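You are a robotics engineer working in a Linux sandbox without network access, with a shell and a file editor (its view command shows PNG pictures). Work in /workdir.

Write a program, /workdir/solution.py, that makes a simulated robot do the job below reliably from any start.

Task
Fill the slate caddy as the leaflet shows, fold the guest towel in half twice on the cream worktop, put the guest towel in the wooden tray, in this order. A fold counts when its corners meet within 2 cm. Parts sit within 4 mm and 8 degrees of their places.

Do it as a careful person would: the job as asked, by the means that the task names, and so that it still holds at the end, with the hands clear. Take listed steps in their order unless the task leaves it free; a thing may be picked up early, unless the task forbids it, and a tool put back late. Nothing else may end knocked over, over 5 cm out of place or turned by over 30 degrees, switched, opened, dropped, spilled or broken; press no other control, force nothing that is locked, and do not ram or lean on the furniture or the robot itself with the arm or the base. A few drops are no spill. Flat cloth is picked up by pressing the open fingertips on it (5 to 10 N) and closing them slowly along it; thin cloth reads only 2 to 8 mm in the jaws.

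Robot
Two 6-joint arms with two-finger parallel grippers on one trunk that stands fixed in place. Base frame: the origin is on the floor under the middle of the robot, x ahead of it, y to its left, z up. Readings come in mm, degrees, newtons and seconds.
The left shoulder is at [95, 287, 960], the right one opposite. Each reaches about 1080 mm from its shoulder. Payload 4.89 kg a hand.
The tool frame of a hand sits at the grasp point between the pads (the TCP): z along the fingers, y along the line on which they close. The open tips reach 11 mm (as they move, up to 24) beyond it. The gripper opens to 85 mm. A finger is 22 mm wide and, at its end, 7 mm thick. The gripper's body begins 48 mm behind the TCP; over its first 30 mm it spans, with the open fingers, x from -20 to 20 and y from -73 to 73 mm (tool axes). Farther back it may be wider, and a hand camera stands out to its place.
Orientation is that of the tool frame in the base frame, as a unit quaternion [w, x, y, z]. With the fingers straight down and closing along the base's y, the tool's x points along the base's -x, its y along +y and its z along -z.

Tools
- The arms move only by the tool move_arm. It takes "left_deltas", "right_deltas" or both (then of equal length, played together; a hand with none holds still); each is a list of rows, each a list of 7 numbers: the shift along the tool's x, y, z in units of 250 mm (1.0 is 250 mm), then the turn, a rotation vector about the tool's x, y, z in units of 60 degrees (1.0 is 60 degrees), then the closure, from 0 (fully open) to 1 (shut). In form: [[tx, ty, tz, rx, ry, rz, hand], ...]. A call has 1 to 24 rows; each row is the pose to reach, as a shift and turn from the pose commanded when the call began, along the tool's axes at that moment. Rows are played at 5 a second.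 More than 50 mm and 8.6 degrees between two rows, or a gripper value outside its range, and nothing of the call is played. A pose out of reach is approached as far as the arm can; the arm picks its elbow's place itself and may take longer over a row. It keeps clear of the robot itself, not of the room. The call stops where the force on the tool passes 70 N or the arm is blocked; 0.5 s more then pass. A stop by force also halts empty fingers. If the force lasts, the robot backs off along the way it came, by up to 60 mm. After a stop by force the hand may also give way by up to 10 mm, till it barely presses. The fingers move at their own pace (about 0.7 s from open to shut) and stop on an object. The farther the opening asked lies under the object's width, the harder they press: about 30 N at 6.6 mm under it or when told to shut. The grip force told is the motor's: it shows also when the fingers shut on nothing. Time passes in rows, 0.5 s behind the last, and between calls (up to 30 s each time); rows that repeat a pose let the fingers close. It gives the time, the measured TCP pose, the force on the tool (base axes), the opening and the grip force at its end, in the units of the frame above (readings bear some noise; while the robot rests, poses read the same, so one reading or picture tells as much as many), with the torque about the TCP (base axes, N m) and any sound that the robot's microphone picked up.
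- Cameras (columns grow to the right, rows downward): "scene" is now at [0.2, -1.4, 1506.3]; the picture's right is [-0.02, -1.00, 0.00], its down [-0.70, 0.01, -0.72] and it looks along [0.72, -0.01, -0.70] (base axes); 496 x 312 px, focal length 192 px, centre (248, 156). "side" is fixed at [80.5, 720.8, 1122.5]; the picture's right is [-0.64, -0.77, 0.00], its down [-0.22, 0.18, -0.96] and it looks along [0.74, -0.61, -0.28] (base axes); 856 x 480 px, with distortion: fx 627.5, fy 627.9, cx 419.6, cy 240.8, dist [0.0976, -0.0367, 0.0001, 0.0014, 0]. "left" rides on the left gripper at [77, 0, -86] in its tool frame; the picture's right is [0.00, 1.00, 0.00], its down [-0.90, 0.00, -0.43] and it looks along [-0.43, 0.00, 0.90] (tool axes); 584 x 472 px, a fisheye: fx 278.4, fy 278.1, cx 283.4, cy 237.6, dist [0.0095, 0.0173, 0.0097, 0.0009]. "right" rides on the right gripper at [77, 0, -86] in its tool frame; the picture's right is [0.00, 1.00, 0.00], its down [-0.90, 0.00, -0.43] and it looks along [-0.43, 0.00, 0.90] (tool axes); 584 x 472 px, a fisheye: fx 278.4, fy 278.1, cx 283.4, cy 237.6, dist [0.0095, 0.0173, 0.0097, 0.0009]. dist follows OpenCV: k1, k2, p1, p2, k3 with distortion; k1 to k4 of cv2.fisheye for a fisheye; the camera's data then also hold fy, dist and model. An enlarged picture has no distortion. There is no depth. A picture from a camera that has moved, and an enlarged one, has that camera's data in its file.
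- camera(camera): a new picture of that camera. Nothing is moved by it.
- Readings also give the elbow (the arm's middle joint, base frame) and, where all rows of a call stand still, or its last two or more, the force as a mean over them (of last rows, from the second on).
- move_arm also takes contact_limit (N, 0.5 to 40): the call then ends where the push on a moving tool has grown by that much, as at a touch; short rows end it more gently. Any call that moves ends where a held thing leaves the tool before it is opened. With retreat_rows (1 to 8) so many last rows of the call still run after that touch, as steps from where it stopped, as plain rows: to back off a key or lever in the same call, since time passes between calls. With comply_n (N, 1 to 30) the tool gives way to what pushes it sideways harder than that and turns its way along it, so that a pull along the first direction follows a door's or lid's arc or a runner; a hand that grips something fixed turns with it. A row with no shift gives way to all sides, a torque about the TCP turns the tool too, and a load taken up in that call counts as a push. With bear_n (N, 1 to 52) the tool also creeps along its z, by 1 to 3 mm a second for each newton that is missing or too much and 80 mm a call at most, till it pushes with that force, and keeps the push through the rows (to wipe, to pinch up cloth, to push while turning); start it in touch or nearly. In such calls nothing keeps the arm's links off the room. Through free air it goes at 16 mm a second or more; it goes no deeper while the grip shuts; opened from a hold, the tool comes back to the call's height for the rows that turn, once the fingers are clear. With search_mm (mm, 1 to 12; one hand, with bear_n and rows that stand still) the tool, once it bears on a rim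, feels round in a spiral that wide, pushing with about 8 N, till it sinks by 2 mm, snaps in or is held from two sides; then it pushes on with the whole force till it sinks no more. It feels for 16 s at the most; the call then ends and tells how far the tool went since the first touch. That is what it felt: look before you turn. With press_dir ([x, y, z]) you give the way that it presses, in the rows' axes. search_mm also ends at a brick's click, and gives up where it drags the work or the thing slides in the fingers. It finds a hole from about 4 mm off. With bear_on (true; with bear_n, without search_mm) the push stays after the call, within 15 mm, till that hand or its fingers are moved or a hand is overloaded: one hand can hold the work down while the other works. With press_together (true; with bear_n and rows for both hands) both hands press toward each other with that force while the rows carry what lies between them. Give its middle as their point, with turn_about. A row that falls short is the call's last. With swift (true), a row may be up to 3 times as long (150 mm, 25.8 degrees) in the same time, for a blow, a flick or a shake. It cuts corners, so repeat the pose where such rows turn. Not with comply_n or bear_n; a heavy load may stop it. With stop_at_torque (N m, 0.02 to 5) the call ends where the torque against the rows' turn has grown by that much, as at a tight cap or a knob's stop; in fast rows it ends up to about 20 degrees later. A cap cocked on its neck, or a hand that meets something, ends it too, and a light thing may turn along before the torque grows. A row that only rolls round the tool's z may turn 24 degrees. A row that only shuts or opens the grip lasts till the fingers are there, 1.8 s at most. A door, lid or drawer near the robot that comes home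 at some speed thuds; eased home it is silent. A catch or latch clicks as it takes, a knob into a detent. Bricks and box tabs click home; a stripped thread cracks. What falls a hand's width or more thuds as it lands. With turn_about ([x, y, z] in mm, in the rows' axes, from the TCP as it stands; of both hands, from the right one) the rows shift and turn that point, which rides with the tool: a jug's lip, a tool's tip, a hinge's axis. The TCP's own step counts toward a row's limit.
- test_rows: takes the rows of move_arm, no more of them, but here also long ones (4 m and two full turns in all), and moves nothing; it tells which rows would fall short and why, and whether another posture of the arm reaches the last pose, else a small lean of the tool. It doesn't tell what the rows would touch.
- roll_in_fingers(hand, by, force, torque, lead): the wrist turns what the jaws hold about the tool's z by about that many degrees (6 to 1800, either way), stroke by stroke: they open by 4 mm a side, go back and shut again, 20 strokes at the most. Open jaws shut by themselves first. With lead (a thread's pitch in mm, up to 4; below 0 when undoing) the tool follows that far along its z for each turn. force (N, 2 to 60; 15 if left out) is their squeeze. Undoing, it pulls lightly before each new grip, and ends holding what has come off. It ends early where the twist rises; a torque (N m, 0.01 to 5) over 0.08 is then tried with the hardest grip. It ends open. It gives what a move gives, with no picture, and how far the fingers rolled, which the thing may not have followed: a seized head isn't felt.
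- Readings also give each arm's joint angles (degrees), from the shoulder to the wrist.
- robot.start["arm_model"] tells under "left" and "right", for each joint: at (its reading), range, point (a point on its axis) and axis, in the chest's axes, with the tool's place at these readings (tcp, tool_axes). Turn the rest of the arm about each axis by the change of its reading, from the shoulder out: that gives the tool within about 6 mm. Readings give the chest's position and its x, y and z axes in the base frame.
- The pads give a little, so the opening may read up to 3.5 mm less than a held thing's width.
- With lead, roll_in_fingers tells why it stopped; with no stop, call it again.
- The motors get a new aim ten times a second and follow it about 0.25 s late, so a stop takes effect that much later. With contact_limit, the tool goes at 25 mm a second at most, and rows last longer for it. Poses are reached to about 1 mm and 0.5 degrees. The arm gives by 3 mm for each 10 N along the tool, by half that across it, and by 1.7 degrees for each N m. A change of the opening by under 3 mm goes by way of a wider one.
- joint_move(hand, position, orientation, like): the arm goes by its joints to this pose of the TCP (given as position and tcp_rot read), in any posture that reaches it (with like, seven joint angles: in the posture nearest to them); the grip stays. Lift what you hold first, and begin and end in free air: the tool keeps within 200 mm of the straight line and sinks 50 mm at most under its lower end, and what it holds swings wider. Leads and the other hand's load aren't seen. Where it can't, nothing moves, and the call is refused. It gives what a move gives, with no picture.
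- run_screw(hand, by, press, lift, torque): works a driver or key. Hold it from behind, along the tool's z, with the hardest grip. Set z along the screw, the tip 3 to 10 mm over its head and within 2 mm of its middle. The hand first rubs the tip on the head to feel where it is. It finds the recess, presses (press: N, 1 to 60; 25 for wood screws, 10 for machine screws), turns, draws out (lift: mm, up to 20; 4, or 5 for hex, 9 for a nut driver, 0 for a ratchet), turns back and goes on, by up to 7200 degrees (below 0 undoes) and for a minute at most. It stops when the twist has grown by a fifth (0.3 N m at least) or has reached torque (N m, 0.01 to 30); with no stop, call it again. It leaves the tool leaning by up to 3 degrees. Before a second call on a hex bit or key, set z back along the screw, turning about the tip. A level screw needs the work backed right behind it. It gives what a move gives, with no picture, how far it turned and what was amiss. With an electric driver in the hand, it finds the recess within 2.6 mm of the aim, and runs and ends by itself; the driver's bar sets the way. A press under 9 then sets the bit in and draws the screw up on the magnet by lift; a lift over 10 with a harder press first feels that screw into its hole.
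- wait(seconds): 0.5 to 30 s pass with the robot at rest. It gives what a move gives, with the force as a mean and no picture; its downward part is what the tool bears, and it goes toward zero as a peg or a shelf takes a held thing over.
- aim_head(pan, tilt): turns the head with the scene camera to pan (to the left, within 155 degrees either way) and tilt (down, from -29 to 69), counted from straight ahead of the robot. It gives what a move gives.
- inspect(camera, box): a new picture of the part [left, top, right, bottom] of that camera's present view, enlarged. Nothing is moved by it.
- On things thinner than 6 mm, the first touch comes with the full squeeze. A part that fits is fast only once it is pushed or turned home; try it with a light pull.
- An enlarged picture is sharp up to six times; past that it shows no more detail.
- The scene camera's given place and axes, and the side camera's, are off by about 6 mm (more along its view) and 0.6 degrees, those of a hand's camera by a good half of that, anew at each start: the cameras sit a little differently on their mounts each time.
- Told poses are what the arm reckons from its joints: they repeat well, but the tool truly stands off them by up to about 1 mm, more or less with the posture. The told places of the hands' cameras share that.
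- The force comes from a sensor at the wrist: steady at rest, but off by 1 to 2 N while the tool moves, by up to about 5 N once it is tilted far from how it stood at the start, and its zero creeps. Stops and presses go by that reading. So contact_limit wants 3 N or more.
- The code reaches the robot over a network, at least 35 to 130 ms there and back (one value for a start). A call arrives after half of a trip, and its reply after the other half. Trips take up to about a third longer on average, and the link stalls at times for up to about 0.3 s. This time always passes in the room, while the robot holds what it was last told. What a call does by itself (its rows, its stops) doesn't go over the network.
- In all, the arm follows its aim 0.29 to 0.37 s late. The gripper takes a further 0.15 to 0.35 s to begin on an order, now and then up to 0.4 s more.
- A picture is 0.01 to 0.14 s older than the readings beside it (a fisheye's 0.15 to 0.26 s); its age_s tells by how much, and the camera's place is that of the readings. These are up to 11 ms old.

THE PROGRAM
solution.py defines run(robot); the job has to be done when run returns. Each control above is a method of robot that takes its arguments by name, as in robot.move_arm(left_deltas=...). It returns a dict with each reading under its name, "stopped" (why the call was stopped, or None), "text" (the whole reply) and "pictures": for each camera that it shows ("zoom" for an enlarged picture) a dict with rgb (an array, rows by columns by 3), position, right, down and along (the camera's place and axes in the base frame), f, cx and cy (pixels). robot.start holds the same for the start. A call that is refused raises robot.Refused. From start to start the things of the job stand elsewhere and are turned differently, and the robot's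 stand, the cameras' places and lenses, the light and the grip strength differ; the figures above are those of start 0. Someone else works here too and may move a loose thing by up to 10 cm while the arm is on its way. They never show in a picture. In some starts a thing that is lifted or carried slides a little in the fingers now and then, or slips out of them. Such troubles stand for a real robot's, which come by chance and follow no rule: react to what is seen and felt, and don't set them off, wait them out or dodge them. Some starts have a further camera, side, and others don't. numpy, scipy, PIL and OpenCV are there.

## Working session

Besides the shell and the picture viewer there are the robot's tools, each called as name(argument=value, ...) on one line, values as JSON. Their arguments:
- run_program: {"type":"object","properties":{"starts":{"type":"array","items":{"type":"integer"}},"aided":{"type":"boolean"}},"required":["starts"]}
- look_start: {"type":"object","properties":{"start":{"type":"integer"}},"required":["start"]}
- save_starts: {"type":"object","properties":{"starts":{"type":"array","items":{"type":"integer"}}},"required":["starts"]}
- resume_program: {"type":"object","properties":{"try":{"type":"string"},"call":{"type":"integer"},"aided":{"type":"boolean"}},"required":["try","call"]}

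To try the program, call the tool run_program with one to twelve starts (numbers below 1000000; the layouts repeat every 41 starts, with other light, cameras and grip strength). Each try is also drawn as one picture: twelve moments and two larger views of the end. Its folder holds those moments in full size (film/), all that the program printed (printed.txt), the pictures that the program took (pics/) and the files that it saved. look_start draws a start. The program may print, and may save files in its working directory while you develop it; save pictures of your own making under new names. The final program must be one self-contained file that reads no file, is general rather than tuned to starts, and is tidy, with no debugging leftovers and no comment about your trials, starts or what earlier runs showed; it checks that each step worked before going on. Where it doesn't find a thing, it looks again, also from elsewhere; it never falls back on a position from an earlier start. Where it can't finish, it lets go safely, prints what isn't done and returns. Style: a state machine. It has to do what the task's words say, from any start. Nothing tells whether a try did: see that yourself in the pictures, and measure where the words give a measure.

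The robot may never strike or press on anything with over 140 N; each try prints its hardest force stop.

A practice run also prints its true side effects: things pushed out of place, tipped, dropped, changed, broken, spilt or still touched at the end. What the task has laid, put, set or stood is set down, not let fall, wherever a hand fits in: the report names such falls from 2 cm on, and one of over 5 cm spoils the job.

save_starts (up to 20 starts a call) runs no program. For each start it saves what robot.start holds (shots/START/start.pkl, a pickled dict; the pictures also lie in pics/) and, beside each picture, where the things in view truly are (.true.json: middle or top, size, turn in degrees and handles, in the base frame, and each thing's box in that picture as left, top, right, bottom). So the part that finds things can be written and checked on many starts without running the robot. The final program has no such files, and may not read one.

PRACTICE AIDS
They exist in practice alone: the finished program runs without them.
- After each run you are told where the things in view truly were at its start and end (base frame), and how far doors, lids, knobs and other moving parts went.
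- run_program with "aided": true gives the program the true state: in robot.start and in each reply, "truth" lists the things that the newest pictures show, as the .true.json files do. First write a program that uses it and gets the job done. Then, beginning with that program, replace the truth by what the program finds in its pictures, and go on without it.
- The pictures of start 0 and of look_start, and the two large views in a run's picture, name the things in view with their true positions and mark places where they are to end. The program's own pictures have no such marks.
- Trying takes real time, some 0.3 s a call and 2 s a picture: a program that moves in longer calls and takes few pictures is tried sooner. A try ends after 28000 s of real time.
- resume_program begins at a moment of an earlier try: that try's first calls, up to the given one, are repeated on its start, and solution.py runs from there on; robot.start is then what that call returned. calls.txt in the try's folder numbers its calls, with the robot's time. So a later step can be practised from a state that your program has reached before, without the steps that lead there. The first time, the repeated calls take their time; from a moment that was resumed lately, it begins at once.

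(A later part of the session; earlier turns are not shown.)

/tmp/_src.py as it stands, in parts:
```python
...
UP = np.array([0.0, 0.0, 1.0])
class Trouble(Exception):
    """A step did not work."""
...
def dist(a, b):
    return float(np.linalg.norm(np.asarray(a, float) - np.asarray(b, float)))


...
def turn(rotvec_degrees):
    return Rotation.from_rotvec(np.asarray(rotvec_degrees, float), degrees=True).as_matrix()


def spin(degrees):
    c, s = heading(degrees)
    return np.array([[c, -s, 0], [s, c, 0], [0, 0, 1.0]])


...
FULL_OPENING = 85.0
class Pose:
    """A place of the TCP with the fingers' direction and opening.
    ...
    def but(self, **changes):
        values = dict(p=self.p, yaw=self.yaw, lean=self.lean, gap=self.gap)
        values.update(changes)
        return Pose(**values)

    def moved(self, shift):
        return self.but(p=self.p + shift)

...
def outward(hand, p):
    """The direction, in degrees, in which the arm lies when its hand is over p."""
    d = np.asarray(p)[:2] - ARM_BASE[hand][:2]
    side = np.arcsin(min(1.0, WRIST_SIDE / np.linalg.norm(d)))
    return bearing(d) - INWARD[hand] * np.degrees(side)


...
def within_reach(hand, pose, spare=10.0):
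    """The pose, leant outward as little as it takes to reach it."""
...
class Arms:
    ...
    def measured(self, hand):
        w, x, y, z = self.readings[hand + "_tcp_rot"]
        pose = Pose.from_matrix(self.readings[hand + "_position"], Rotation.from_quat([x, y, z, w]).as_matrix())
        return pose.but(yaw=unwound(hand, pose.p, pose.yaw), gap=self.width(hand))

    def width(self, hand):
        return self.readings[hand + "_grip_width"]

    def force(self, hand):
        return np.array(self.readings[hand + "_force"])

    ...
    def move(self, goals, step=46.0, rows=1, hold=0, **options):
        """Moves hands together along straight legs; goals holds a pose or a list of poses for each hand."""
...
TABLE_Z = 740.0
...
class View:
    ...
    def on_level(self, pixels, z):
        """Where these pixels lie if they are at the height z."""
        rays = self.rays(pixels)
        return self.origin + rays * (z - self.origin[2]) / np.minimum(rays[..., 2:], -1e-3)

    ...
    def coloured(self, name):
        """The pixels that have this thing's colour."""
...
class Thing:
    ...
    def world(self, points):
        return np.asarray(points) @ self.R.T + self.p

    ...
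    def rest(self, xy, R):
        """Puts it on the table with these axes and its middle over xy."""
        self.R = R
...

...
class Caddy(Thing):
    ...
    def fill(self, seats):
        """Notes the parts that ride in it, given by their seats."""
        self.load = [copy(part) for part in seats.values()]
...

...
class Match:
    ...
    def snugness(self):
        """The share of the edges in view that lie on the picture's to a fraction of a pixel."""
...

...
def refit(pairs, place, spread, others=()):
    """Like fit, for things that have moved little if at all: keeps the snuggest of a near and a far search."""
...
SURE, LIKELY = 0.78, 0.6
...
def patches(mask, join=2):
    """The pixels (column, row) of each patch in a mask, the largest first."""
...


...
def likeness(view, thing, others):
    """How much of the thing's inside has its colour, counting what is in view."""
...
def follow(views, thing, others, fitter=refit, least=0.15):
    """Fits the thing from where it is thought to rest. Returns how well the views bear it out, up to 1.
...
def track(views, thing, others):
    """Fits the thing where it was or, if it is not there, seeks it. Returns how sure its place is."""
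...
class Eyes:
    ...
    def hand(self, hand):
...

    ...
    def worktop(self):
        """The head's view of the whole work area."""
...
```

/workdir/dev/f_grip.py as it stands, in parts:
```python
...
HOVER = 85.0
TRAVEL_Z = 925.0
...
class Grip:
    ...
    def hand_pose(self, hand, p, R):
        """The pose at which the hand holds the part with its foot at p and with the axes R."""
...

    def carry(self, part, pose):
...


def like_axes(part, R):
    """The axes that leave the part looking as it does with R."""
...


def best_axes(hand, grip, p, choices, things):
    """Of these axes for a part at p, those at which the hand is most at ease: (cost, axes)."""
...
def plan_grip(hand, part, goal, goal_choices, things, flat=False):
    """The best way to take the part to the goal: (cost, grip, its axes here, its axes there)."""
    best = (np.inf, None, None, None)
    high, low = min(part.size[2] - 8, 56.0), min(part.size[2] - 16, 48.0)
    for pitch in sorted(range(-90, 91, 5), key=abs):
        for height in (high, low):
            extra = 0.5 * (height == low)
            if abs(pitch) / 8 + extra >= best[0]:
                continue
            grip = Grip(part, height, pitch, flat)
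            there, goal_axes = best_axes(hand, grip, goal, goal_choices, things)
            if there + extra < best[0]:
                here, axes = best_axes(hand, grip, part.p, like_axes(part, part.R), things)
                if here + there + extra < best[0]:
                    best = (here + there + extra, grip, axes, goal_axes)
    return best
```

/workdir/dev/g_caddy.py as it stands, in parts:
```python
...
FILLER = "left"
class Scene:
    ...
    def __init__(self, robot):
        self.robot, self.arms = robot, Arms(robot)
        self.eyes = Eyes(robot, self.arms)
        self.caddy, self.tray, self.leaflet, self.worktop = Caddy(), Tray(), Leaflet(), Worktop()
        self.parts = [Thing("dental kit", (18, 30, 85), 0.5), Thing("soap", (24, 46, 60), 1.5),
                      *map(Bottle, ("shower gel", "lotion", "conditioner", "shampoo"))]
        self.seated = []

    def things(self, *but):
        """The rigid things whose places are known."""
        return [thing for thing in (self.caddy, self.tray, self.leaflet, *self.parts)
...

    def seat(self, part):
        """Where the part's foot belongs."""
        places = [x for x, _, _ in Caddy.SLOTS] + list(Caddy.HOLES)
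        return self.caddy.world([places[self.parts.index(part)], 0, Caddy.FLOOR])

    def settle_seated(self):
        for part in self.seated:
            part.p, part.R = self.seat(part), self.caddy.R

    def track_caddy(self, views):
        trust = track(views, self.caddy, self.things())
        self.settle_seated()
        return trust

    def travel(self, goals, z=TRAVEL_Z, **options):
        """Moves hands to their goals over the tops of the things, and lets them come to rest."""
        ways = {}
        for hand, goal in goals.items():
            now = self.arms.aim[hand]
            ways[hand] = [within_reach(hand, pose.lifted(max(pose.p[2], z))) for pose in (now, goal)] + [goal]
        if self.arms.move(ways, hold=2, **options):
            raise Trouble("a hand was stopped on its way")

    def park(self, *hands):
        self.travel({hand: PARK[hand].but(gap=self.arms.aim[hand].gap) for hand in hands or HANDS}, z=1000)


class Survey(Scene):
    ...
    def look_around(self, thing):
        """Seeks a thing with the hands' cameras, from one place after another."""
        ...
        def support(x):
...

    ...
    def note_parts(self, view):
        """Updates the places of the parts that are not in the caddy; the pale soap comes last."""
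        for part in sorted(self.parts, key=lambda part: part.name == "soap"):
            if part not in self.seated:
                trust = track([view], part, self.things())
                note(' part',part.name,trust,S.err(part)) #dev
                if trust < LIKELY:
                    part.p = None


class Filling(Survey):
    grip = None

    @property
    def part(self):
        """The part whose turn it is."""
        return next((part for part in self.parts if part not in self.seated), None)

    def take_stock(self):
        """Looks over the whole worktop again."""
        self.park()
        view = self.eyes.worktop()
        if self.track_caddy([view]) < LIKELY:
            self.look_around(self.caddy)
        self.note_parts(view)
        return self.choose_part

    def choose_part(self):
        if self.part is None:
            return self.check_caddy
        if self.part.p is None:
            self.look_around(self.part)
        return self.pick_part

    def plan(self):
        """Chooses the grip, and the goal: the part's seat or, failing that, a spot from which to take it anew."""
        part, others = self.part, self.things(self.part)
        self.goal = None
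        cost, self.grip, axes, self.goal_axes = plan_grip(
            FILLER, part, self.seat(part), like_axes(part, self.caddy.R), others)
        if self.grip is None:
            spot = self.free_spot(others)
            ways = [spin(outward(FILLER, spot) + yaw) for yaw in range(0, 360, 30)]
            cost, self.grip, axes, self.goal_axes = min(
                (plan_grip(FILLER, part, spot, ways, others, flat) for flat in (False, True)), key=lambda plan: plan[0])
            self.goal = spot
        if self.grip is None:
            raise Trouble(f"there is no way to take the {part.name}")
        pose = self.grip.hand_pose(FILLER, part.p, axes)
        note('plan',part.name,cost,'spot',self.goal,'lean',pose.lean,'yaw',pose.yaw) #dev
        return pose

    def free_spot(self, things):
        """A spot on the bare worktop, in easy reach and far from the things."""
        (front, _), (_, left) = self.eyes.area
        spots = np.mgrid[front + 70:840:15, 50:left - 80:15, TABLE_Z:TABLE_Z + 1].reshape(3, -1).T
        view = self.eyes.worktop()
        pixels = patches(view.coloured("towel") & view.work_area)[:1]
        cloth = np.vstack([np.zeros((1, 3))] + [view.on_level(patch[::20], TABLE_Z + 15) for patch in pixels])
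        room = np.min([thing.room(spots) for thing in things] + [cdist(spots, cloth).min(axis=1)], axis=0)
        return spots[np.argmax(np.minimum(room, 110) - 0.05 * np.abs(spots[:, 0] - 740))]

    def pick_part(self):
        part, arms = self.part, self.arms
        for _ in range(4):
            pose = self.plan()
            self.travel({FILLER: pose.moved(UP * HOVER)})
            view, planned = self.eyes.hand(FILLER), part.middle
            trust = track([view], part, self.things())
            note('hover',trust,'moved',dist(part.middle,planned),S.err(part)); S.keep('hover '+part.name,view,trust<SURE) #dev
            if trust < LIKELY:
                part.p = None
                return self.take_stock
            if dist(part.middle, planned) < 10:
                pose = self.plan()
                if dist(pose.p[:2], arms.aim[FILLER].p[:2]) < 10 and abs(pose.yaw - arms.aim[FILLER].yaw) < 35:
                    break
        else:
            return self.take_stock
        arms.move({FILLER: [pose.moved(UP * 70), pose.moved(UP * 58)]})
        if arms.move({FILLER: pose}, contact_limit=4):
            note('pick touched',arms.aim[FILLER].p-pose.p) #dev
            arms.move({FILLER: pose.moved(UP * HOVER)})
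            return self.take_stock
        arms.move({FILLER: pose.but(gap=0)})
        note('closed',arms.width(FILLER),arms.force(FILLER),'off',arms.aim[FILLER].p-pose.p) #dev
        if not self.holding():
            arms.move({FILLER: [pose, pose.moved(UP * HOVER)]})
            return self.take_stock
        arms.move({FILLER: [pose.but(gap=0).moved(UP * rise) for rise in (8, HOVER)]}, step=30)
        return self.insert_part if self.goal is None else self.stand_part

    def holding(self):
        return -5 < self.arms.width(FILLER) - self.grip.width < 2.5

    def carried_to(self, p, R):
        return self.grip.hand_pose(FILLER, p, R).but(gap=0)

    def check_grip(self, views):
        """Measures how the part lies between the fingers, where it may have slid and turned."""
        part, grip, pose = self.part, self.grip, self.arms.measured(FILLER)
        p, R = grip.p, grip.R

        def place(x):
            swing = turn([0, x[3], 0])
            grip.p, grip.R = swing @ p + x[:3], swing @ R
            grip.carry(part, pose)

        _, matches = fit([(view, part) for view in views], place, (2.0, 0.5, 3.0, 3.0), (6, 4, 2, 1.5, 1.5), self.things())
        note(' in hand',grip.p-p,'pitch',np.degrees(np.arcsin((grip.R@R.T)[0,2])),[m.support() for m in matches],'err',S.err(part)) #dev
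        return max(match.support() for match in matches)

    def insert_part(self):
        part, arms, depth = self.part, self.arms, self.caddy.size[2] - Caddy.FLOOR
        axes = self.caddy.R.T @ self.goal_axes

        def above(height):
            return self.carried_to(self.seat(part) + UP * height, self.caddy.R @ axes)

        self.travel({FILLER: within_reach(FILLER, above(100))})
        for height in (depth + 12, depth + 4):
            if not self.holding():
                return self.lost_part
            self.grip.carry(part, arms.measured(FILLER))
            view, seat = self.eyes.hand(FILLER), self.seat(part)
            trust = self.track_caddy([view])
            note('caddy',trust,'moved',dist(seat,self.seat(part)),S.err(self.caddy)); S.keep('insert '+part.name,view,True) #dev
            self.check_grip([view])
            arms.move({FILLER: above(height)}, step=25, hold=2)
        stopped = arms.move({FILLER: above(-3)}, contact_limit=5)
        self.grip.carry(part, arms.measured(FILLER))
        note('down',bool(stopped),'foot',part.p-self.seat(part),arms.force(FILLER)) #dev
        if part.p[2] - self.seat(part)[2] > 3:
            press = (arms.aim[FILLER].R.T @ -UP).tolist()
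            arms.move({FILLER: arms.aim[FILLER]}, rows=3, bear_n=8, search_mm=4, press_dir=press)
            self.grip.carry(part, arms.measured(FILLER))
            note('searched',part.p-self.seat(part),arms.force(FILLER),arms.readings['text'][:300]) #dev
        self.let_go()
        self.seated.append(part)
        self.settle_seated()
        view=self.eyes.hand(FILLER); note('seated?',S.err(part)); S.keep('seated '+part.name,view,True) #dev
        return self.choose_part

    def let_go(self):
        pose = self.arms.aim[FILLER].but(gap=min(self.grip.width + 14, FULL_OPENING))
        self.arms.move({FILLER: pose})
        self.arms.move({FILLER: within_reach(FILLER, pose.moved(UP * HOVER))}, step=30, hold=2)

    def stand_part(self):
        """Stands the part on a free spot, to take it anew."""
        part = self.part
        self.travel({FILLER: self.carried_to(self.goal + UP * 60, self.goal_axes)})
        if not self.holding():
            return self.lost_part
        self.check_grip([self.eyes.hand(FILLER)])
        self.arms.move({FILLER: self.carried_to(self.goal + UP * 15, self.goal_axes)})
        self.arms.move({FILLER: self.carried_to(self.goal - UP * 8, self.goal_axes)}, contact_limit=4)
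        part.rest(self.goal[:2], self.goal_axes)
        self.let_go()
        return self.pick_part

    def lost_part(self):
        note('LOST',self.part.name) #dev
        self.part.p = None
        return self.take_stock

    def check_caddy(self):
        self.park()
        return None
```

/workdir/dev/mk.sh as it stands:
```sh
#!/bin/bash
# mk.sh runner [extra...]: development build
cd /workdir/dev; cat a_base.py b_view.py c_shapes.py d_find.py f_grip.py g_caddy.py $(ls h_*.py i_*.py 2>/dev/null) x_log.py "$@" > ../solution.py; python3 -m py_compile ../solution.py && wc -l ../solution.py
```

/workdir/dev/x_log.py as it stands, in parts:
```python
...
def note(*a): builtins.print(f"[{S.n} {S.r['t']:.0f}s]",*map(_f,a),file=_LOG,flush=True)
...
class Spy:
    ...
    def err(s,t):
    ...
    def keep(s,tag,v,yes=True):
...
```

```bash
cd /workdir; python3 - <<'EOF'
p='dev/g_caddy.py'; s=open(p).read()
a=s.index('    def seat(self, part):'); b=s.index('    def travel(')
s=s[:a]+'''    def seat(self, part):
        """Where the part's foot belongs."""
        return self.caddy.world(self.caddy.seat(self.parts.index(part)))

    def settle_seated(self):
        self.caddy.fill({self.parts.index(part): part for part in self.seated})
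        for part in self.seated:
            part.p, part.R = self.seat(part), self.caddy.R

    def track_caddy(self, views):
        """Seeks the caddy in views that show most of it."""
        trust = track(views, self.caddy, self.things(*self.seated))
        self.settle_seated()
        note('track caddy',trust,S.err(self.caddy)) #dev
        return trust > SURE

    def follow_caddy(self, view):
        """Measures the caddy in a close view. Returns whether it is still about where it was."""
        before = self.caddy.p, self.caddy.R
        trust = follow([view], self.caddy, self.things(*self.seated), least=0.1)
        note(' caddy',trust,'moved',dist(before[0],self.caddy.p),S.err(self.caddy)) #dev
        if trust < 0.88:
            self.caddy.p, self.caddy.R = before
        self.settle_seated()
        return trust >= 0.88

'''+s[b:]
a=s.index('class Filling(')
s=s[:a]+'''class Filling(Survey):
    RIM = 20.0
    grip = axes = spot = None

    @property
    def part(self):
        """The part whose turn it is."""
        return next((part for part in self.parts if part not in self.seated), None)

    def take_stock(self):
        """Looks over the whole worktop again."""
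        self.park()
        view = self.eyes.worktop()
        S.keep('stock',view) #dev
        if not self.track_caddy([view]):
            self.look_around(self.caddy)
            self.settle_seated()
        self.note_parts(view)
        return self.choose_part

    def choose_part(self):
        if self.part is None:
            return self.check_caddy
        if self.part.p is None:
            self.look_around(self.part)
        return self.pick_part

    def plan(self):
        """Chooses a grip that takes the part to its seat or, failing that, to a spot from which to take it anew."""
        part, others = self.part, self.things(self.part)
        cost, self.grip, axes = plan_grip(FILLER, part, self.seat(part), like_axes(part, self.caddy.R), others)
        if self.grip is None:
            spot, ways = self.free_spot()
            cost, self.grip, axes = min((plan_grip(FILLER, part, spot, ways, others, flat) for flat in (False, True)),
                                        key=lambda plan: plan[0])
            note('via spot',spot) #dev
        if self.grip is None:
            raise Trouble(f"there is no way to take the {part.name}")
        pose = self.grip.hand_pose(FILLER, part.p, axes)
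        note('plan',part.name,cost,'lean',pose.lean,'yaw',pose.yaw) #dev
        return pose

    def free_spot(self):
        """A spot on the bare worktop, in easy reach and far from the things, and the ways to stand there."""
        (front, _), (_, left) = self.eyes.area
        spots = np.mgrid[front + 70:840:15, 50:left - 80:15, TABLE_Z:TABLE_Z + 1].reshape(3, -1).T
        room = np.min([thing.room(spots) for thing in self.things(self.part)]
                      + [cdist(spots, self.cloth).min(axis=1)], axis=0)
        spot = spots[np.argmax(np.minimum(room, 110) - 0.05 * np.abs(spots[:, 0] - 740))]
        return spot, [spin(outward(FILLER, spot) + yaw) for yaw in range(0, 360, 30)]

    def hover(self):
        """Brings the hand over the part till a picture from there shows it in place. Returns the pose to grip it."""
        part = self.part
        for _ in range(4):
            self.travel({FILLER: self.plan().moved(UP * HOVER)})
            view, planned = self.eyes.hand(FILLER), part.middle
            trust = track([view], part, self.things())
            note('hover',trust,'moved',dist(part.middle,planned),S.err(part)); S.keep('hover '+part.name,view,trust<0.85 or dist(part.middle,planned)>10) #dev
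            if trust < LIKELY:
                break
            if dist(part.middle, planned) < 10:
                pose, now = self.plan(), self.arms.aim[FILLER]
                if dist(pose.p[:2], now.p[:2]) < 10 and abs(pose.yaw - now.yaw) < 35:
                    return pose
        part.p = None
        return None

    def pick_part(self):
        arms, pose = self.arms, self.hover()
        if pose is None:
            return self.take_stock
        arms.move({FILLER: [pose.moved(UP * 70), pose.moved(UP * 58)]})
        if arms.move({FILLER: pose}, contact_limit=4):
            note('pick touched',arms.aim[FILLER].p-pose.p,S.err(self.part)) #dev
            arms.move({FILLER: pose.moved(UP * HOVER)})
            return self.take_stock
        arms.move({FILLER: pose.but(gap=0)})
        note('closed',arms.width(FILLER),arms.force(FILLER),'off',arms.aim[FILLER].p-pose.p,S.err(self.part)) #dev
        if not self.holding():
            arms.move({FILLER: pose})
            arms.move({FILLER: pose.moved(UP * HOVER)})
            return self.take_stock
        arms.move({FILLER: [pose.but(gap=0).moved(UP * rise) for rise in (8, HOVER)]}, step=30)
        return self.carry_part

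    def holding(self):
        return -5 < self.arms.width(FILLER) - self.grip.width < 2.5

    def carried_to(self, p, R):
        return self.grip.hand_pose(FILLER, p, R).but(gap=0)

    def over_seat(self, height):
        return self.carried_to(self.seat(self.part) + UP * height, self.caddy.R @ self.axes)

    def height_over_seat(self):
        self.grip.carry(self.part, self.arms.measured(FILLER))
        return self.part.p[2] - self.seat(self.part)[2]

    def carry_part(self):
        """Takes the held part over its seat, if the grip allows it to go in."""
        part = self.part
        _, R = best_axes(FILLER, self.grip, self.seat(part), like_axes(part, self.caddy.R), self.things(part))
        if R is None:
            return self.stand_part
        self.axes = self.caddy.R.T @ R
        self.travel({FILLER: within_reach(FILLER, self.over_seat(100))})
        return self.insert_part

    def check_grip(self, view, may_slide=True):
        """Measures how the part lies between the fingers, where it may have slid and turned."""
        part, grip, pose = self.part, self.grip, self.arms.measured(FILLER)
        p, R = grip.p, grip.R
        ways = np.array([np.cross([0, 1, 0], R[:, 2]), [0, 1, 0], R[:, 2]])

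        def place(x):
            swing = turn([0, x[3], 0])
            grip.p, grip.R = swing @ (p + x[:3] @ ways), swing @ R
            grip.carry(part, pose)

        x, matches = refit([(view, part)], place, (3.0, 0.5, 5.0, 6.0), self.things())
        note('   loose',x,matches[0].support(),matches[0].snugness()) #dev
        if abs(x[2]) < 2.5 or not may_slide:
            x, matches = refit([(view, part)], place, (2.0, 0.3, 0.001, 3.0), self.things())
        note(' in hand',x,matches[0].support(),matches[0].snugness(),'err',S.err(part)) #dev
        return matches[0].support() > LIKELY

    def line_up(self, may_slide=True):
        """Measures the caddy and the held part. Returns the state that deals with what is amiss, or None."""
        if not self.holding():
            return self.lost_part
        self.grip.carry(self.part, self.arms.measured(FILLER))
        view = self.eyes.hand(FILLER)
        S.keep('insert '+self.part.name,view,True) #dev
        if not self.check_grip(view, may_slide):
            return self.stand_part
        return None if self.follow_caddy(view) else self.seek_caddy

    def seek_caddy(self):
        """Takes the held part out of the head's view and finds the caddy again."""
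        (front, _), (_, left) = self.eyes.area
        now = self.arms.aim[FILLER]
        aside = Pose([front + 90, min(left - 70, 620), TRAVEL_Z], 0, (0, 0), now.gap)
        self.travel({FILLER: aside})
        self.grip.carry(self.part, self.arms.measured(FILLER))
        view = self.eyes.worktop()
        S.keep('seek caddy',view) #dev
        if not self.holding():
            return self.lost_part
        return self.carry_part if self.track_caddy([view]) else self.stand_part

    def insert_part(self):
        """Lines the part up by eye and lowers it; from the rim it lines it up anew, and at last it feels its way."""
        arms = self.arms
        for height in (self.RIM + 14, self.RIM + 3):
            remedy = self.line_up()
            if remedy:
                return remedy
            arms.move({FILLER: self.over_seat(height)}, step=25, hold=2)
        for attempt in range(4):
            arms.move({FILLER: self.over_seat(-7)}, contact_limit=5)
            if attempt == 3 and self.height_over_seat() > 7:
                press = (arms.aim[FILLER].R.T @ -UP).tolist()
                arms.move({FILLER: arms.aim[FILLER]}, rows=3, bear_n=8, search_mm=4, press_dir=press)
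            height = self.height_over_seat()
            note('down',self.part.p-self.seat(self.part),arms.force(FILLER),S.err(self.part)) #dev
            if height < 7 or not self.holding():
                return self.release_part
            on_rim = abs(height - self.RIM) < 4
            if on_rim:
                self.grip.p = self.grip.p + self.grip.R[:, 2] * (self.RIM - height)
            remedy = self.line_up(may_slide=not on_rim)
            arms.move({FILLER: arms.aim[FILLER].moved(UP * (self.RIM + 3 - min(height, self.RIM)))})
            if remedy:
                return remedy
            arms.move({FILLER: self.over_seat(self.RIM + 3)}, hold=2)
        return self.stand_part

    def let_go(self):
        pose = self.arms.aim[FILLER].but(gap=min(self.grip.width + 14, FULL_OPENING))
        self.arms.move({FILLER: pose})
        self.arms.move({FILLER: pose.moved(UP * 45)}, step=30)
        self.arms.move({FILLER: within_reach(FILLER, pose.moved(UP * HOVER))}, hold=2)

    def is_seated(self, view, part):
        """Whether the view shows the part upright in its seat."""
        seat, R = self.seat(part), self.caddy.R

        def place(x):
            part.p, part.R = seat + x[:3], turn([x[3], x[4], 0]) @ R

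        x, matches = refit([(view, part)], place, (0.5, 0.5, 3.0, 1.0, 1.0), self.things())
        note(' seated?',part.name,x,matches[0].support(),matches[0].share_in_view,likeness(view,part,self.things()),S.err(part)) #dev
        return (matches[0].support() > LIKELY and likeness(view, part, self.things()) > 0.25
                and np.linalg.norm(x[:3]) < 4.5 and np.hypot(*x[3:]) < 6)

    def release_part(self):
        part = self.part
        self.let_go()
        self.seated.append(part)
        self.settle_seated()
        view = self.eyes.hand(FILLER)
        S.keep('seated '+part.name,view,True) #dev
        self.follow_caddy(view)
        good = self.is_seated(view, part)
        if not good:
            self.seated.remove(part)
            part.p = None
        self.settle_seated()
        return self.choose_part if good else self.take_stock

    def stand_part(self):
        """Stands the part on a free spot, to take it anew."""
        part, (spot, ways) = self.part, self.free_spot()
        _, R = best_axes(FILLER, self.grip, spot, ways, self.things(part))
        if R is None:
            raise Trouble(f"there is no way to put the {part.name} down")
        self.travel({FILLER: self.carried_to(spot + UP * 60, R)})
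        if not self.holding():
            return self.lost_part
        self.check_grip(self.eyes.hand(FILLER))
        self.arms.move({FILLER: self.carried_to(spot + UP * 35, R)})
        self.arms.move({FILLER: self.carried_to(spot - UP * 10, R)}, contact_limit=4)
        part.rest(spot[:2], R)
        self.let_go()
        return self.take_stock

    def lost_part(self):
        note('LOST',self.part.name,S.err(self.part)) #dev
        self.part.p = None
        return self.take_stock

    def check_caddy(self):
        self.park()
        view = self.eyes.worktop(); S.keep('final',view) #dev
        self.track_caddy([view]) #dev
        for part in self.parts: self.is_seated(view, part); self.settle_seated() #dev
        return None
'''
s=s.replace('''        self.seated = []

    def things''','''        self.seated = []
        self.cloth = np.zeros((1, 3))

    def things''')
s=s.replace('''        """Updates the places of the parts that are not in the caddy; the pale soap comes last."""
''','''        """Updates the places of the cloth and of the parts that are not in the caddy; the pale soap comes last."""
        for pixels in patches(view.coloured("towel") & view.work_area)[:1]:
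            self.cloth = view.on_level(pixels[::20], TABLE_Z + 15)
''')
open(p,'w').write(s)
p='dev/f_grip.py'; s=open(p).read()
s=s.replace('(cost, grip, its axes here, its axes there)','(cost, grip, its axes here)').replace('best = (np.inf, None, None, None)','best = (np.inf, None, None)').replace('there, goal_axes = best_axes','there, _ = best_axes').replace('grip, axes, goal_axes)','grip, axes)')
open(p,'w').write(s)
EOF
cat > dev/r_caddy.py <<'EOF'

def run(robot):
    global S
    S=Spy(robot); J=Filling(S); S.job=J
    state=J.survey
    for _ in range(70):
        if not state: break
        if state.__name__ in('take_stock','seek_caddy','stand_part','lost_part','survey'): note('STATE',state.__name__)
        try: state=state()
        except Exception: note('EXC',traceback.format_exc()); break
    note('end',time.time()-S.t0)
EOF
cat > dev/odd.sh <<'EOF'
#!/bin/bash
# unusual lines of a run's logs
for d in /workdir/runs/$1_*; do echo "== $(basename $d) $(tail -1 $d/log.txt) downs $(grep -c ' down ' $d/log.txt)"; grep -E "STATE [tls][aeot][kse][etn]|STATE stand|EXC|Trouble|Error|LOST|touched|STOP|SOUND|via spot|look_around" $d/log.txt | head -${2:-12}; done
EOF
chmod +x dev/odd.sh; dev/mk.sh r_caddy.py
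```

```text
1544 ../solution.py
```

run_program(starts=[1,3,4,5,6,9,10,11,12,13,16,17], aided=true)

```text
start 1: the program ran to its end; ended at 246 s after 183 calls; force stops 0; side effects: none; picture: runs/025_start1/film.png
truly, at the start (base frame, mm): slate caddy middle [806.0, 118.0, 753.0], turned -121.0 degrees; mini shampoo middle [987.0, 254.0, 780.0], turned -167.0 degrees; mini conditioner middle [769.0, 449.0, 780.0], turned -142.0 degrees; mini lotion middle [816.0, 281.0, 780.0], turned -163.0 degrees; mini shower gel middle [779.0, 388.0, 780.0], turned 164.0 degrees; guest soap middle [922.0, 249.0, 770.0], turned -172.0 degrees; dental kit middle [704.0, 403.0, 782.0], turned 63.0 degrees; guest towel middle [768.0, -175.0, 762.0], its own corners [[797.0, -95.0, 743.0], [720.0, -204.0, 743.0], [708.0, -289.0, 745.0], [840.0, -131.0, 744.0]], 26% lying open; cream worktop top [955.0, -100.0, 740.0], turned -90.0 degrees; towel tray top [770.0, -435.0, 746.0], turned -90.0 degrees
truly, at the end (base frame, mm): slate caddy middle [806.0, 118.0, 753.0], turned -121.0 degrees; mini shampoo middle [713.0, 175.0, 786.0], turned 174.0 degrees; mini conditioner middle [751.0, 152.0, 786.0], turned -173.0 degrees; mini lotion middle [788.0, 129.0, 786.0], turned -180.0 degrees; mini shower gel middle [826.0, 107.0, 786.0], turned 103.0 degrees; guest soap middle [861.0, 84.0, 776.0], turned -121.0 degrees; dental kit middle [901.0, 60.0, 788.0], turned 58.0 degrees; guest towel middle [768.0, -175.0, 762.0], its own corners [[797.0, -95.0, 743.0], [720.0, -204.0, 743.0], [708.0, -289.0, 745.0], [840.0, -131.0, 744.0]], 26% lying open; cream worktop top [955.0, -100.0, 740.0], turned -90.0 degrees; towel tray top [770.0, -435.0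, 746.0], turned -90.0 degrees

start 3: the program ran to its end; ended at 193 s after 127 calls; force stops 0; side effects: none; picture: runs/025_start3/film.png
truly, at the start (base frame, mm): slate caddy middle [844.0, 64.0, 753.0], turned -94.0 degrees; mini shampoo middle [722.0, 154.0, 780.0], turned 134.0 degrees; mini conditioner middle [760.0, 229.0, 780.0], turned 160.0 degrees; mini lotion middle [665.0, 252.0, 780.0], turned 143.0 degrees; mini shower gel middle [649.0, 387.0, 780.0], turned -124.0 degrees; guest soap middle [948.0, 362.0, 770.0], turned -130.0 degrees; dental kit middle [742.0, 360.0, 782.0], turned -39.0 degrees; guest towel middle [829.0, -149.0, 762.0], its own corners [[830.0, -58.0, 743.0], [794.0, -192.0, 743.0], [808.0, -278.0, 748.0], [888.0, -78.0, 744.0]], 26% lying open; cream worktop top [955.0, -100.0, 740.0], turned -90.0 degrees; towel tray top [770.0, -435.0, 746.0], turned -90.0 degrees; wooden tray middle [770.0, -435.0, 751.0], turned -90.0 degrees
truly, at the end (base frame, mm): slate caddy middle [844.0, 64.0, 753.0], turned -94.0 degrees; mini shampoo middle [735.0, 73.0, 786.0], turned 130.0 degrees; mini conditioner middle [779.0, 70.0, 786.0], turned 141.0 degrees; mini lotion middle [822.0, 66.0, 786.0], turned 124.0 degrees; mini shower gel middle [867.0, 62.0, 786.0], turned -158.0 degrees; guest soap middle [909.0, 59.0, 776.0], turned -94.0 degrees; dental kit middle [954.0, 56.0, 788.0], turned -94.0 degrees; guest towel middle [829.0, -149.0, 762.0], its own corners [[830.0, -58.0, 743.0], [794.0, -192.0, 743.0], [808.0, -278.0, 748.0], [888.0, -78.0, 744.0]], 26% lying open; cream worktop top [955.0, -100.0, 740.0], turned -90.0 degrees; towel tray top [770.0, -435.0, 746.0], turned -90.0 degrees

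start 4: the program ran to its end; ended at 176 s after 123 calls; force stops 0; side effects: none; picture: runs/025_start4/film.png
truly, at the start (base frame, mm): slate caddy middle [760.0, 241.0, 753.0], turned -99.0 degrees; mini shampoo middle [743.0, 537.0, 780.0], turned 57.0 degrees; mini conditioner middle [727.0, 596.0, 780.0], turned -145.0 degrees; mini lotion middle [920.0, 449.0, 780.0], turned -66.0 degrees; mini shower gel middle [785.0, 404.0, 780.0], turned -120.0 degrees; guest soap middle [699.0, 376.0, 770.0], turned -136.0 degrees; dental kit middle [857.0, 388.0, 782.0], turned -133.0 degrees; guest towel middle [797.0, 33.0, 761.0], its own corners [[800.0, 125.0, 743.0], [758.0, -7.0, 743.0], [785.0, -109.0, 763.0], [862.0, 99.0, 744.0]], 27% lying open; cream worktop top [955.0, 0.0, 740.0], turned -90.0 degrees; towel tray top [770.0, -335.0, 746.0], turned -90.0 degrees; wooden tray middle [770.0, -335.0, 751.0], turned -90.0 degrees
truly, at the end (base frame, mm): slate caddy middle [760.0, 241.0, 753.0], turned -99.0 degrees; mini shampoo middle [652.0, 258.0, 786.0], turned 33.0 degrees; mini conditioner middle [696.0, 252.0, 786.0], turned 147.0 degrees; mini lotion middle [739.0, 244.0, 786.0], turned -89.0 degrees; mini shower gel middle [782.0, 238.0, 786.0], turned -144.0 degrees; guest soap middle [825.0, 232.0, 776.0], turned -99.0 degrees; dental kit middle [870.0, 225.0, 788.0], turned -99.0 degrees; guest towel middle [797.0, 33.0, 761.0], its own corners [[800.0, 125.0, 743.0], [758.0, -7.0, 743.0], [785.0, -109.0, 763.0], [862.0, 99.0, 744.0]], 27% lying open; cream worktop top [955.0, 0.0, 740.0], turned -90.0 degrees; towel tray top [770.0, -335.0, 746.0], turned -90.0 degrees

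start 5: the program ran to its end; ended at 220 s after 158 calls; force stops 0; side effects: none; picture: runs/025_start5/film.png
truly, at the start (base frame, mm): slate caddy middle [815.0, 215.0, 753.0], turned 87.0 degrees; mini shampoo middle [722.0, 499.0, 780.0], turned -5.0 degrees; mini conditioner middle [652.0, 340.0, 780.0], turned 126.0 degrees; mini lotion middle [906.0, 527.0, 780.0], turned 138.0 degrees; mini shower gel middle [798.0, 444.0, 780.0], turned 70.0 degrees; guest soap middle [810.0, 387.0, 770.0], turned 37.0 degrees; dental kit middle [714.0, 315.0, 782.0], turned 58.0 degrees; guest towel middle [790.0, -9.0, 762.0], its own corners [[831.0, 74.0, 743.0], [738.0, -29.0, 743.0], [711.0, -116.0, 752.0], [871.0, 23.0, 744.0]], 26% lying open; cream worktop top [955.0, 50.0, 740.0], turned -90.0 degrees; towel tray top [770.0, -285.0, 746.0], turned -90.0 degrees; wooden tray middle [770.0, -285.0, 751.0], turned -90.0 degrees; leaflet middle [1078.0, 267.0, 873.0], turned -92.0 degrees
truly, at the end (base frame, mm): slate caddy middle [814.0, 214.0, 753.0], turned 87.0 degrees; mini shampoo middle [924.0, 208.0, 786.0], turned -23.0 degrees; mini conditioner middle [879.0, 211.0, 786.0], turned 123.0 degrees; mini lotion middle [836.0, 213.0, 786.0], turned 120.0 degrees; mini shower gel middle [793.0, 215.0, 786.0], turned 52.0 degrees; guest soap middle [748.0, 218.0, 776.0], turned 87.0 degrees; dental kit middle [703.0, 219.0, 788.0], turned 87.0 degrees; guest towel middle [790.0, -9.0, 762.0], its own corners [[831.0, 74.0, 743.0], [738.0, -29.0, 743.0], [711.0, -116.0, 752.0], [871.0, 23.0, 744.0]], 26% lying open; cream worktop top [955.0, 50.0, 740.0], turned -90.0 degrees; towel tray top [770.0, -285.0, 746.0], turned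 -90.0 degrees

start 6: the program ran to its end; ended at 177 s after 123 calls; force stops 0; side effects: none; picture: runs/025_start6/film.png
truly, at the start (base frame, mm): slate caddy middle [814.0, 269.0, 753.0], turned -89.0 degrees; mini shampoo middle [866.0, 183.0, 780.0], turned 47.0 degrees; mini conditioner middle [955.0, 395.0, 780.0], turned 149.0 degrees; mini lotion middle [797.0, 382.0, 780.0], turned 28.0 degrees; mini shower gel middle [850.0, 381.0, 780.0], turned 24.0 degrees; guest soap middle [841.0, 450.0, 770.0], turned -165.0 degrees; dental kit middle [736.0, 406.0, 782.0], turned 33.0 degrees; guest towel middle [852.0, -66.0, 761.0], its own corners [[906.0, 10.0, 743.0], [798.0, -78.0, 743.0], [761.0, -160.0, 749.0], [939.0, -43.0, 743.0]], 26% lying open; cream worktop top [1005.0, 0.0, 740.0], turned -90.0 degrees; towel tray top [820.0, -335.0, 746.0], turned -90.0 degrees
truly, at the end (base frame, mm): slate caddy middle [814.0, 269.0, 753.0], turned -89.0 degrees; mini shampoo middle [705.0, 267.0, 786.0], turned 49.0 degrees; mini conditioner middle [749.0, 268.0, 786.0], turned 150.0 degrees; mini lotion middle [792.0, 268.0, 786.0], turned 29.0 degrees; mini shower gel middle [837.0, 270.0, 786.0], turned 25.0 degrees; guest soap middle [879.0, 271.0, 776.0], turned -89.0 degrees; dental kit middle [925.0, 271.0, 788.0], turned 91.0 degrees; guest towel middle [852.0, -66.0, 761.0], its own corners [[906.0, 10.0, 743.0], [798.0, -78.0, 743.0], [761.0, -160.0, 749.0], [939.0, -43.0, 743.0]], 26% lying open; cream worktop top [1005.0, 0.0, 740.0], turned -90.0 degrees; towel tray top [820.0, -335.0, 746.0], turned -90.0 degrees

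start 9: the program ran to its end; ended at 249 s after 180 calls; force stops 0; side effects: none; picture: runs/025_start9/film.png
truly, at the start (base frame, mm): slate caddy middle [778.0, 229.0, 753.0], turned 88.0 degrees; mini shampoo middle [940.0, 436.0, 780.0], turned 70.0 degrees; mini conditioner middle [693.0, 522.0, 780.0], turned -79.0 degrees; mini lotion middle [776.0, 335.0, 780.0], turned -47.0 degrees; mini shower gel middle [834.0, 493.0, 780.0], turned 15.0 degrees; guest soap middle [670.0, 443.0, 770.0], turned -32.0 degrees; dental kit middle [681.0, 317.0, 782.0], turned 142.0 degrees; guest towel middle [789.0, -63.0, 761.0], its own corners [[842.0, 8.0, 743.0], [734.0, -73.0, 743.0], [695.0, -152.0, 749.0], [874.0, -42.0, 744.0]], 26% lying open; cream worktop top [955.0, 0.0, 740.0], turned -90.0 degrees; towel tray top [770.0, -335.0, 746.0], turned -90.0 degrees; wooden tray middle [770.0, -335.0, 751.0], turned -90.0 degrees
truly, at the end (base frame, mm): slate caddy middle [777.0, 229.0, 753.0], turned 88.0 degrees; mini shampoo middle [888.0, 226.0, 786.0], turned 55.0 degrees; mini conditioner middle [843.0, 226.0, 786.0], turned -95.0 degrees; mini lotion middle [800.0, 228.0, 786.0], turned -49.0 degrees; mini shower gel middle [755.0, 229.0, 786.0], turned -2.0 degrees; guest soap middle [712.0, 230.0, 776.0], turned -92.0 degrees; dental kit middle [666.0, 232.0, 788.0], turned 89.0 degrees; guest towel middle [789.0, -63.0, 761.0], its own corners [[842.0, 8.0, 743.0], [734.0, -73.0, 743.0], [695.0, -152.0, 749.0], [874.0, -42.0, 744.0]], 26% lying open; cream worktop top [955.0, 0.0, 740.0], turned -90.0 degrees; towel tray top [770.0, -335.0, 746.0], turned -90.0 degrees

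start 10: the program ran to its end; ended at 186 s after 123 calls; force stops 0; side effects: none; picture: runs/025_start10/film.png
truly, at the start (base frame, mm): slate caddy middle [826.0, 204.0, 753.0], turned 103.0 degrees; mini shampoo middle [727.0, 418.0, 780.0], turned 136.0 degrees; mini conditioner middle [902.0, 509.0, 780.0], turned -134.0 degrees; mini lotion middle [759.0, 562.0, 780.0], turned 3.0 degrees; mini shower gel middle [714.0, 361.0, 780.0], turned 135.0 degrees; guest soap middle [843.0, 438.0, 770.0], turned -29.0 degrees; dental kit middle [822.0, 572.0, 782.0], turned -11.0 degrees; guest towel middle [794.0, -16.0, 761.0], its own corners [[830.0, 69.0, 743.0], [746.0, -40.0, 743.0], [725.0, -128.0, 750.0], [876.0, 27.0, 744.0]], 26% lying open; cream worktop top [955.0, 0.0, 740.0], turned -90.0 degrees; towel tray top [770.0, -335.0, 746.0], turned -90.0 degrees
truly, at the end (base frame, mm): slate caddy middle [826.0, 204.0, 753.0], turned 103.0 degrees; mini shampoo middle [933.0, 229.0, 786.0], turned 120.0 degrees; mini conditioner middle [891.0, 220.0, 786.0], turned -150.0 degrees; mini lotion middle [847.0, 209.0, 786.0], turned -13.0 degrees; mini shower gel middle [805.0, 200.0, 786.0], turned 102.0 degrees; guest soap middle [763.0, 190.0, 776.0], turned -77.0 degrees; dental kit middle [718.0, 179.0, 788.0], turned -77.0 degrees; guest towel middle [794.0, -16.0, 761.0], its own corners [[830.0, 69.0, 743.0], [746.0, -40.0, 743.0], [725.0, -128.0, 750.0], [876.0, 27.0, 744.0]], 26% lying open; cream worktop top [955.0, 0.0, 740.0], turned -90.0 degrees; towel tray top [770.0, -335.0, 746.0], turned -90.0 degrees

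start 11: the program ran to its end; ended at 280 s after 203 calls; force stops 0; side effects: none; picture: runs/025_start11/film.png
truly, at the start (base frame, mm): slate caddy middle [874.0, 134.0, 753.0], turned 73.0 degrees; mini shampoo middle [969.0, 391.0, 780.0], turned -163.0 degrees; mini conditioner middle [714.0, 283.0, 780.0], turned -98.0 degrees; mini lotion middle [826.0, 435.0, 780.0], turned -119.0 degrees; mini shower gel middle [832.0, 258.0, 780.0], turned -31.0 degrees; guest soap middle [914.0, 276.0, 770.0], turned -2.0 degrees; dental kit middle [818.0, 347.0, 782.0], turned -152.0 degrees; guest towel middle [805.0, -170.0, 762.0], its own corners [[823.0, -87.0, 743.0], [763.0, -207.0, 743.0], [763.0, -294.0, 750.0], [872.0, -113.0, 744.0]], 26% lying open; cream worktop top [1005.0, -100.0, 740.0], turned -90.0 degrees; towel tray top [820.0, -435.0, 746.0], turned -90.0 degrees
truly, at the end (base frame, mm): slate caddy middle [874.0, 134.0, 753.0], turned 73.0 degrees; mini shampoo middle [979.0, 102.0, 786.0], turned 174.0 degrees; mini conditioner middle [938.0, 114.0, 786.0], turned -118.0 degrees; mini lotion middle [895.0, 128.0, 786.0], turned -152.0 degrees; mini shower gel middle [854.0, 141.0, 786.0], turned -48.0 degrees; guest soap middle [811.0, 153.0, 776.0], turned -107.0 degrees; dental kit middle [767.0, 168.0, 788.0], turned -107.0 degrees; guest towel middle [805.0, -170.0, 762.0], its own corners [[823.0, -87.0, 743.0], [763.0, -207.0, 743.0], [763.0, -294.0, 750.0], [872.0, -113.0, 744.0]], 26% lying open; cream worktop top [1005.0, -100.0, 740.0], turned -90.0 degrees; towel tray top [820.0, -435.0, 746.0], turned -90.0 degrees

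start 12: the program ran to its end; ended at 206 s after 143 calls; force stops 0; side effects: none; picture: runs/025_start12/film.png
truly, at the start (base frame, mm): slate caddy middle [858.0, 205.0, 753.0], turned -99.0 degrees; mini shampoo middle [760.0, 488.0, 780.0], turned 178.0 degrees; mini conditioner middle [944.0, 458.0, 780.0], turned -61.0 degrees; mini lotion middle [870.0, 465.0, 780.0], turned -77.0 degrees; mini shower gel middle [734.0, 406.0, 780.0], turned 39.0 degrees; guest soap middle [753.0, 327.0, 770.0], turned -96.0 degrees; dental kit middle [863.0, 354.0, 782.0], turned -97.0 degrees; guest towel middle [788.0, -55.0, 762.0], its own corners [[807.0, 28.0, 743.0], [744.0, -89.0, 743.0], [740.0, -176.0, 748.0], [855.0, -1.0, 744.0]], 26% lying open; cream worktop top [1005.0, 0.0, 740.0], turned -90.0 degrees; towel tray top [820.0, -335.0, 746.0], turned -90.0 degrees; wooden tray middle [820.0, -335.0, 751.0], turned -90.0 degrees
truly, at the end (base frame, mm): slate caddy middle [859.0, 205.0, 753.0], turned -99.0 degrees; mini shampoo middle [751.0, 222.0, 786.0], turned 153.0 degrees; mini conditioner middle [794.0, 215.0, 786.0], turned -85.0 degrees; mini lotion middle [837.0, 208.0, 786.0], turned -101.0 degrees; mini shower gel middle [881.0, 201.0, 786.0], turned 14.0 degrees; guest soap middle [923.0, 194.0, 776.0], turned -100.0 degrees; dental kit middle [969.0, 187.0, 788.0], turned -100.0 degrees; guest towel middle [788.0, -55.0, 762.0], its own corners [[807.0, 28.0, 743.0], [744.0, -89.0, 743.0], [740.0, -176.0, 748.0], [855.0, -1.0, 744.0]], 26% lying open; cream worktop top [1005.0, 0.0, 740.0], turned -90.0 degrees; towel tray top [820.0, -335.0, 746.0], turned -90.0 degrees

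start 13: the program ran to its end; ended at 220 s after 158 calls; force stops 0; side effects: none; picture: runs/025_start13/film.png
truly, at the start (base frame, mm): slate caddy middle [780.0, 352.0, 753.0], turned -94.0 degrees; mini shampoo middle [806.0, 435.0, 780.0], turned -40.0 degrees; mini conditioner middle [724.0, 449.0, 780.0], turned 7.0 degrees; mini lotion middle [728.0, 503.0, 780.0], turned 7.0 degrees; mini shower gel middle [880.0, 542.0, 780.0], turned 170.0 degrees; guest soap middle [804.0, 658.0, 770.0], turned -169.0 degrees; dental kit middle [847.0, 195.0, 782.0], turned 20.0 degrees; guest towel middle [815.0, 99.0, 761.0], its own corners [[824.0, 208.0, 743.0], [772.0, 65.0, 743.0], [773.0, -31.0, 743.0], [879.0, 164.0, 743.0]], 27% lying open; cream worktop top [955.0, 100.0, 740.0], turned -90.0 degrees; towel tray top [770.0, -235.0, 746.0], turned -90.0 degrees; wooden tray middle [770.0, -235.0, 751.0], turned -90.0 degrees
truly, at the end (base frame, mm): slate caddy middle [779.0, 352.0, 753.0], turned -94.0 degrees; mini shampoo middle [671.0, 360.0, 786.0], turned -44.0 degrees; mini conditioner middle [714.0, 356.0, 786.0], turned 3.0 degrees; mini lotion middle [758.0, 354.0, 786.0], turned -24.0 degrees; mini shower gel middle [802.0, 350.0, 786.0], turned 166.0 degrees; guest soap middle [844.0, 347.0, 776.0], turned 86.0 degrees; dental kit middle [890.0, 344.0, 788.0], turned 87.0 degrees; guest towel middle [815.0, 99.0, 761.0], its own corners [[822.0, 209.0, 743.0], [772.0, 65.0, 743.0], [773.0, -31.0, 743.0], [879.0, 164.0, 743.0]], 27% lying open; cream worktop top [955.0, 100.0, 740.0], turned -90.0 degrees; towel tray top [770.0, -235.0, 746.0], turned -90.0 degrees

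start 16: the program ran to its end; ended at 197 s after 136 calls; force stops 0; side effects: none; picture: runs/025_start16/film.png
truly, at the start (base frame, mm): slate caddy middle [816.0, 335.0, 753.0], turned 81.0 degrees; mini shampoo middle [894.0, 641.0, 780.0], turned 41.0 degrees; mini conditioner middle [876.0, 531.0, 780.0], turned 113.0 degrees; mini lotion middle [700.0, 623.0, 780.0], turned -11.0 degrees; mini shower gel middle [620.0, 466.0, 780.0], turned -97.0 degrees; guest soap middle [764.0, 466.0, 770.0], turned 0.0 degrees; dental kit middle [820.0, 461.0, 782.0], turned -173.0 degrees; guest towel middle [773.0, 53.0, 762.0], its own corners [[802.0, 131.0, 743.0], [725.0, 24.0, 743.0], [711.0, -58.0, 746.0], [847.0, 100.0, 744.0]], 26% lying open; cream worktop top [955.0, 100.0, 740.0], turned -90.0 degrees; towel tray top [770.0, -235.0, 746.0], turned -90.0 degrees
truly, at the end (base frame, mm): slate caddy middle [816.0, 335.0, 753.0], turned 81.0 degrees; mini shampoo middle [925.0, 318.0, 786.0], turned 18.0 degrees; mini conditioner middle [881.0, 324.0, 786.0], turned 104.0 degrees; mini lotion middle [838.0, 331.0, 786.0], turned -35.0 degrees; mini shower gel middle [794.0, 338.0, 786.0], turned -105.0 degrees; guest soap middle [752.0, 345.0, 776.0], turned -99.0 degrees; dental kit middle [706.0, 352.0, 788.0], turned -99.0 degrees; guest towel middle [773.0, 53.0, 762.0], its own corners [[802.0, 131.0, 743.0], [725.0, 24.0, 743.0], [711.0, -58.0, 746.0], [847.0, 100.0, 744.0]], 26% lying open; cream worktop top [955.0, 100.0, 740.0], turned -90.0 degrees; towel tray top [770.0, -235.0, 746.0], turned -90.0 degrees

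start 17: the program ran to its end; ended at 193 s after 133 calls; force stops 0; side effects: none; picture: runs/025_start17/film.png
truly, at the start (base frame, mm): slate caddy middle [776.0, 280.0, 753.0], turned -81.0 degrees; mini shampoo middle [743.0, 446.0, 780.0], turned 53.0 degrees; mini conditioner middle [756.0, 384.0, 780.0], turned 79.0 degrees; mini lotion middle [859.0, 509.0, 780.0], turned -7.0 degrees; mini shower gel middle [602.0, 499.0, 780.0], turned 117.0 degrees; guest soap middle [652.0, 644.0, 770.0], turned -176.0 degrees; dental kit middle [696.0, 395.0, 782.0], turned 173.0 degrees; guest towel middle [755.0, 42.0, 761.0], its own corners [[822.0, 104.0, 743.0], [702.0, 38.0, 743.0], [653.0, -35.0, 749.0], [854.0, 44.0, 743.0]], 26% lying open; cream worktop top [955.0, 100.0, 740.0], turned -90.0 degrees; towel tray top [770.0, -235.0, 746.0], turned -90.0 degrees; wooden tray middle [770.0, -235.0, 751.0], turned -90.0 degrees
truly, at the end (base frame, mm): slate caddy middle [776.0, 279.0, 753.0], turned -81.0 degrees; mini shampoo middle [743.0, 446.0, 780.0], turned 53.0 degrees; mini conditioner middle [755.0, 383.0, 780.0], turned 79.0 degrees; mini lotion middle [755.0, 276.0, 786.0], turned -27.0 degrees; mini shower gel middle [799.0, 282.0, 786.0], turned 96.0 degrees; guest soap middle [841.0, 289.0, 776.0], turned 99.0 degrees; dental kit middle [885.0, 297.0, 788.0], turned 99.0 degrees; guest towel middle [755.0, 42.0, 761.0], its own corners [[822.0, 104.0, 743.0], [702.0, 38.0, 743.0], [653.0, -35.0, 749.0], [854.0, 44.0, 743.0]], 26% lying open; cream worktop top [955.0, 100.0, 740.0], turned -90.0 degrees; towel tray top [770.0, -235.0, 746.0], turned -90.0 degrees; leaflet middle [1105.0, 120.0, 873.0], turned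 -78.0 degrees
```

```bash
cd /workdir; dev/odd.sh 025 8
```

```text
== 025_start1 [183 246s] end 494.1 downs 10
== 025_start10 [123 186s] end 392.0 downs 6
== 025_start11 [203 280s] end 580.6 downs 12
[104 142s]   STOP stopped in row 3 (left hand): it sank and bears again, or is held from two sides; the commanded pose is now the measured one
[122 164s] STATE stand_part
[129 175s] STATE take_stock
[163 223s] STATE stand_part
[170 233s] STATE take_stock
== 025_start12 [143 205s] end 401.0 downs 11
== 025_start13 [158 220s] end 473.0 downs 9
[86 122s]   STOP stopped in row 3 (left hand): it sank and bears again, or is held from two sides; the commanded pose is now the measured one
== 025_start16 [136 197s] end 392.2 downs 9
[23 28s] via spot [770.3 725.0 740.0]
[25 41s] via spot [770.3 725.0 740.0]
[64 98s]   STOP stopped in row 3 (left hand): it sank and bears again, or is held from two sides; the commanded pose is now the measured one
== 025_start17 [133 193s] end 395.4 downs 8
[86 126s]   STOP stopped in row 3 (left hand): it sank and bears again, or is held from two sides; the commanded pose is now the measured one
[133 193s]   STOP stopped in row 2 (left hand): the held thing left the tool; the commanded pose is now the measured one
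[133 193s] EXC Traceback (most recent call last):
    raise Trouble("a hand was stopped on its way")
<run_path>.Trouble: a hand was stopped on its way
== 025_start3 [127 192s] end 406.3 downs 7
== 025_start4 [123 176s] end 337.9 downs 6
== 025_start5 [158 220s] end 468.1 downs 9
[86 119s]   STOP stopped in row 3 (left hand): it sank and bears again, or is held from two sides; the commanded pose is now the measured one
== 025_start6 [123 176s] end 372.1 downs 6
== 025_start9 [180 248s] end 539.5 downs 9
[108 149s]   STOP stopped in row 3 (left hand): it sank and bears again, or is held from two sides; the commanded pose is now the measured one
```

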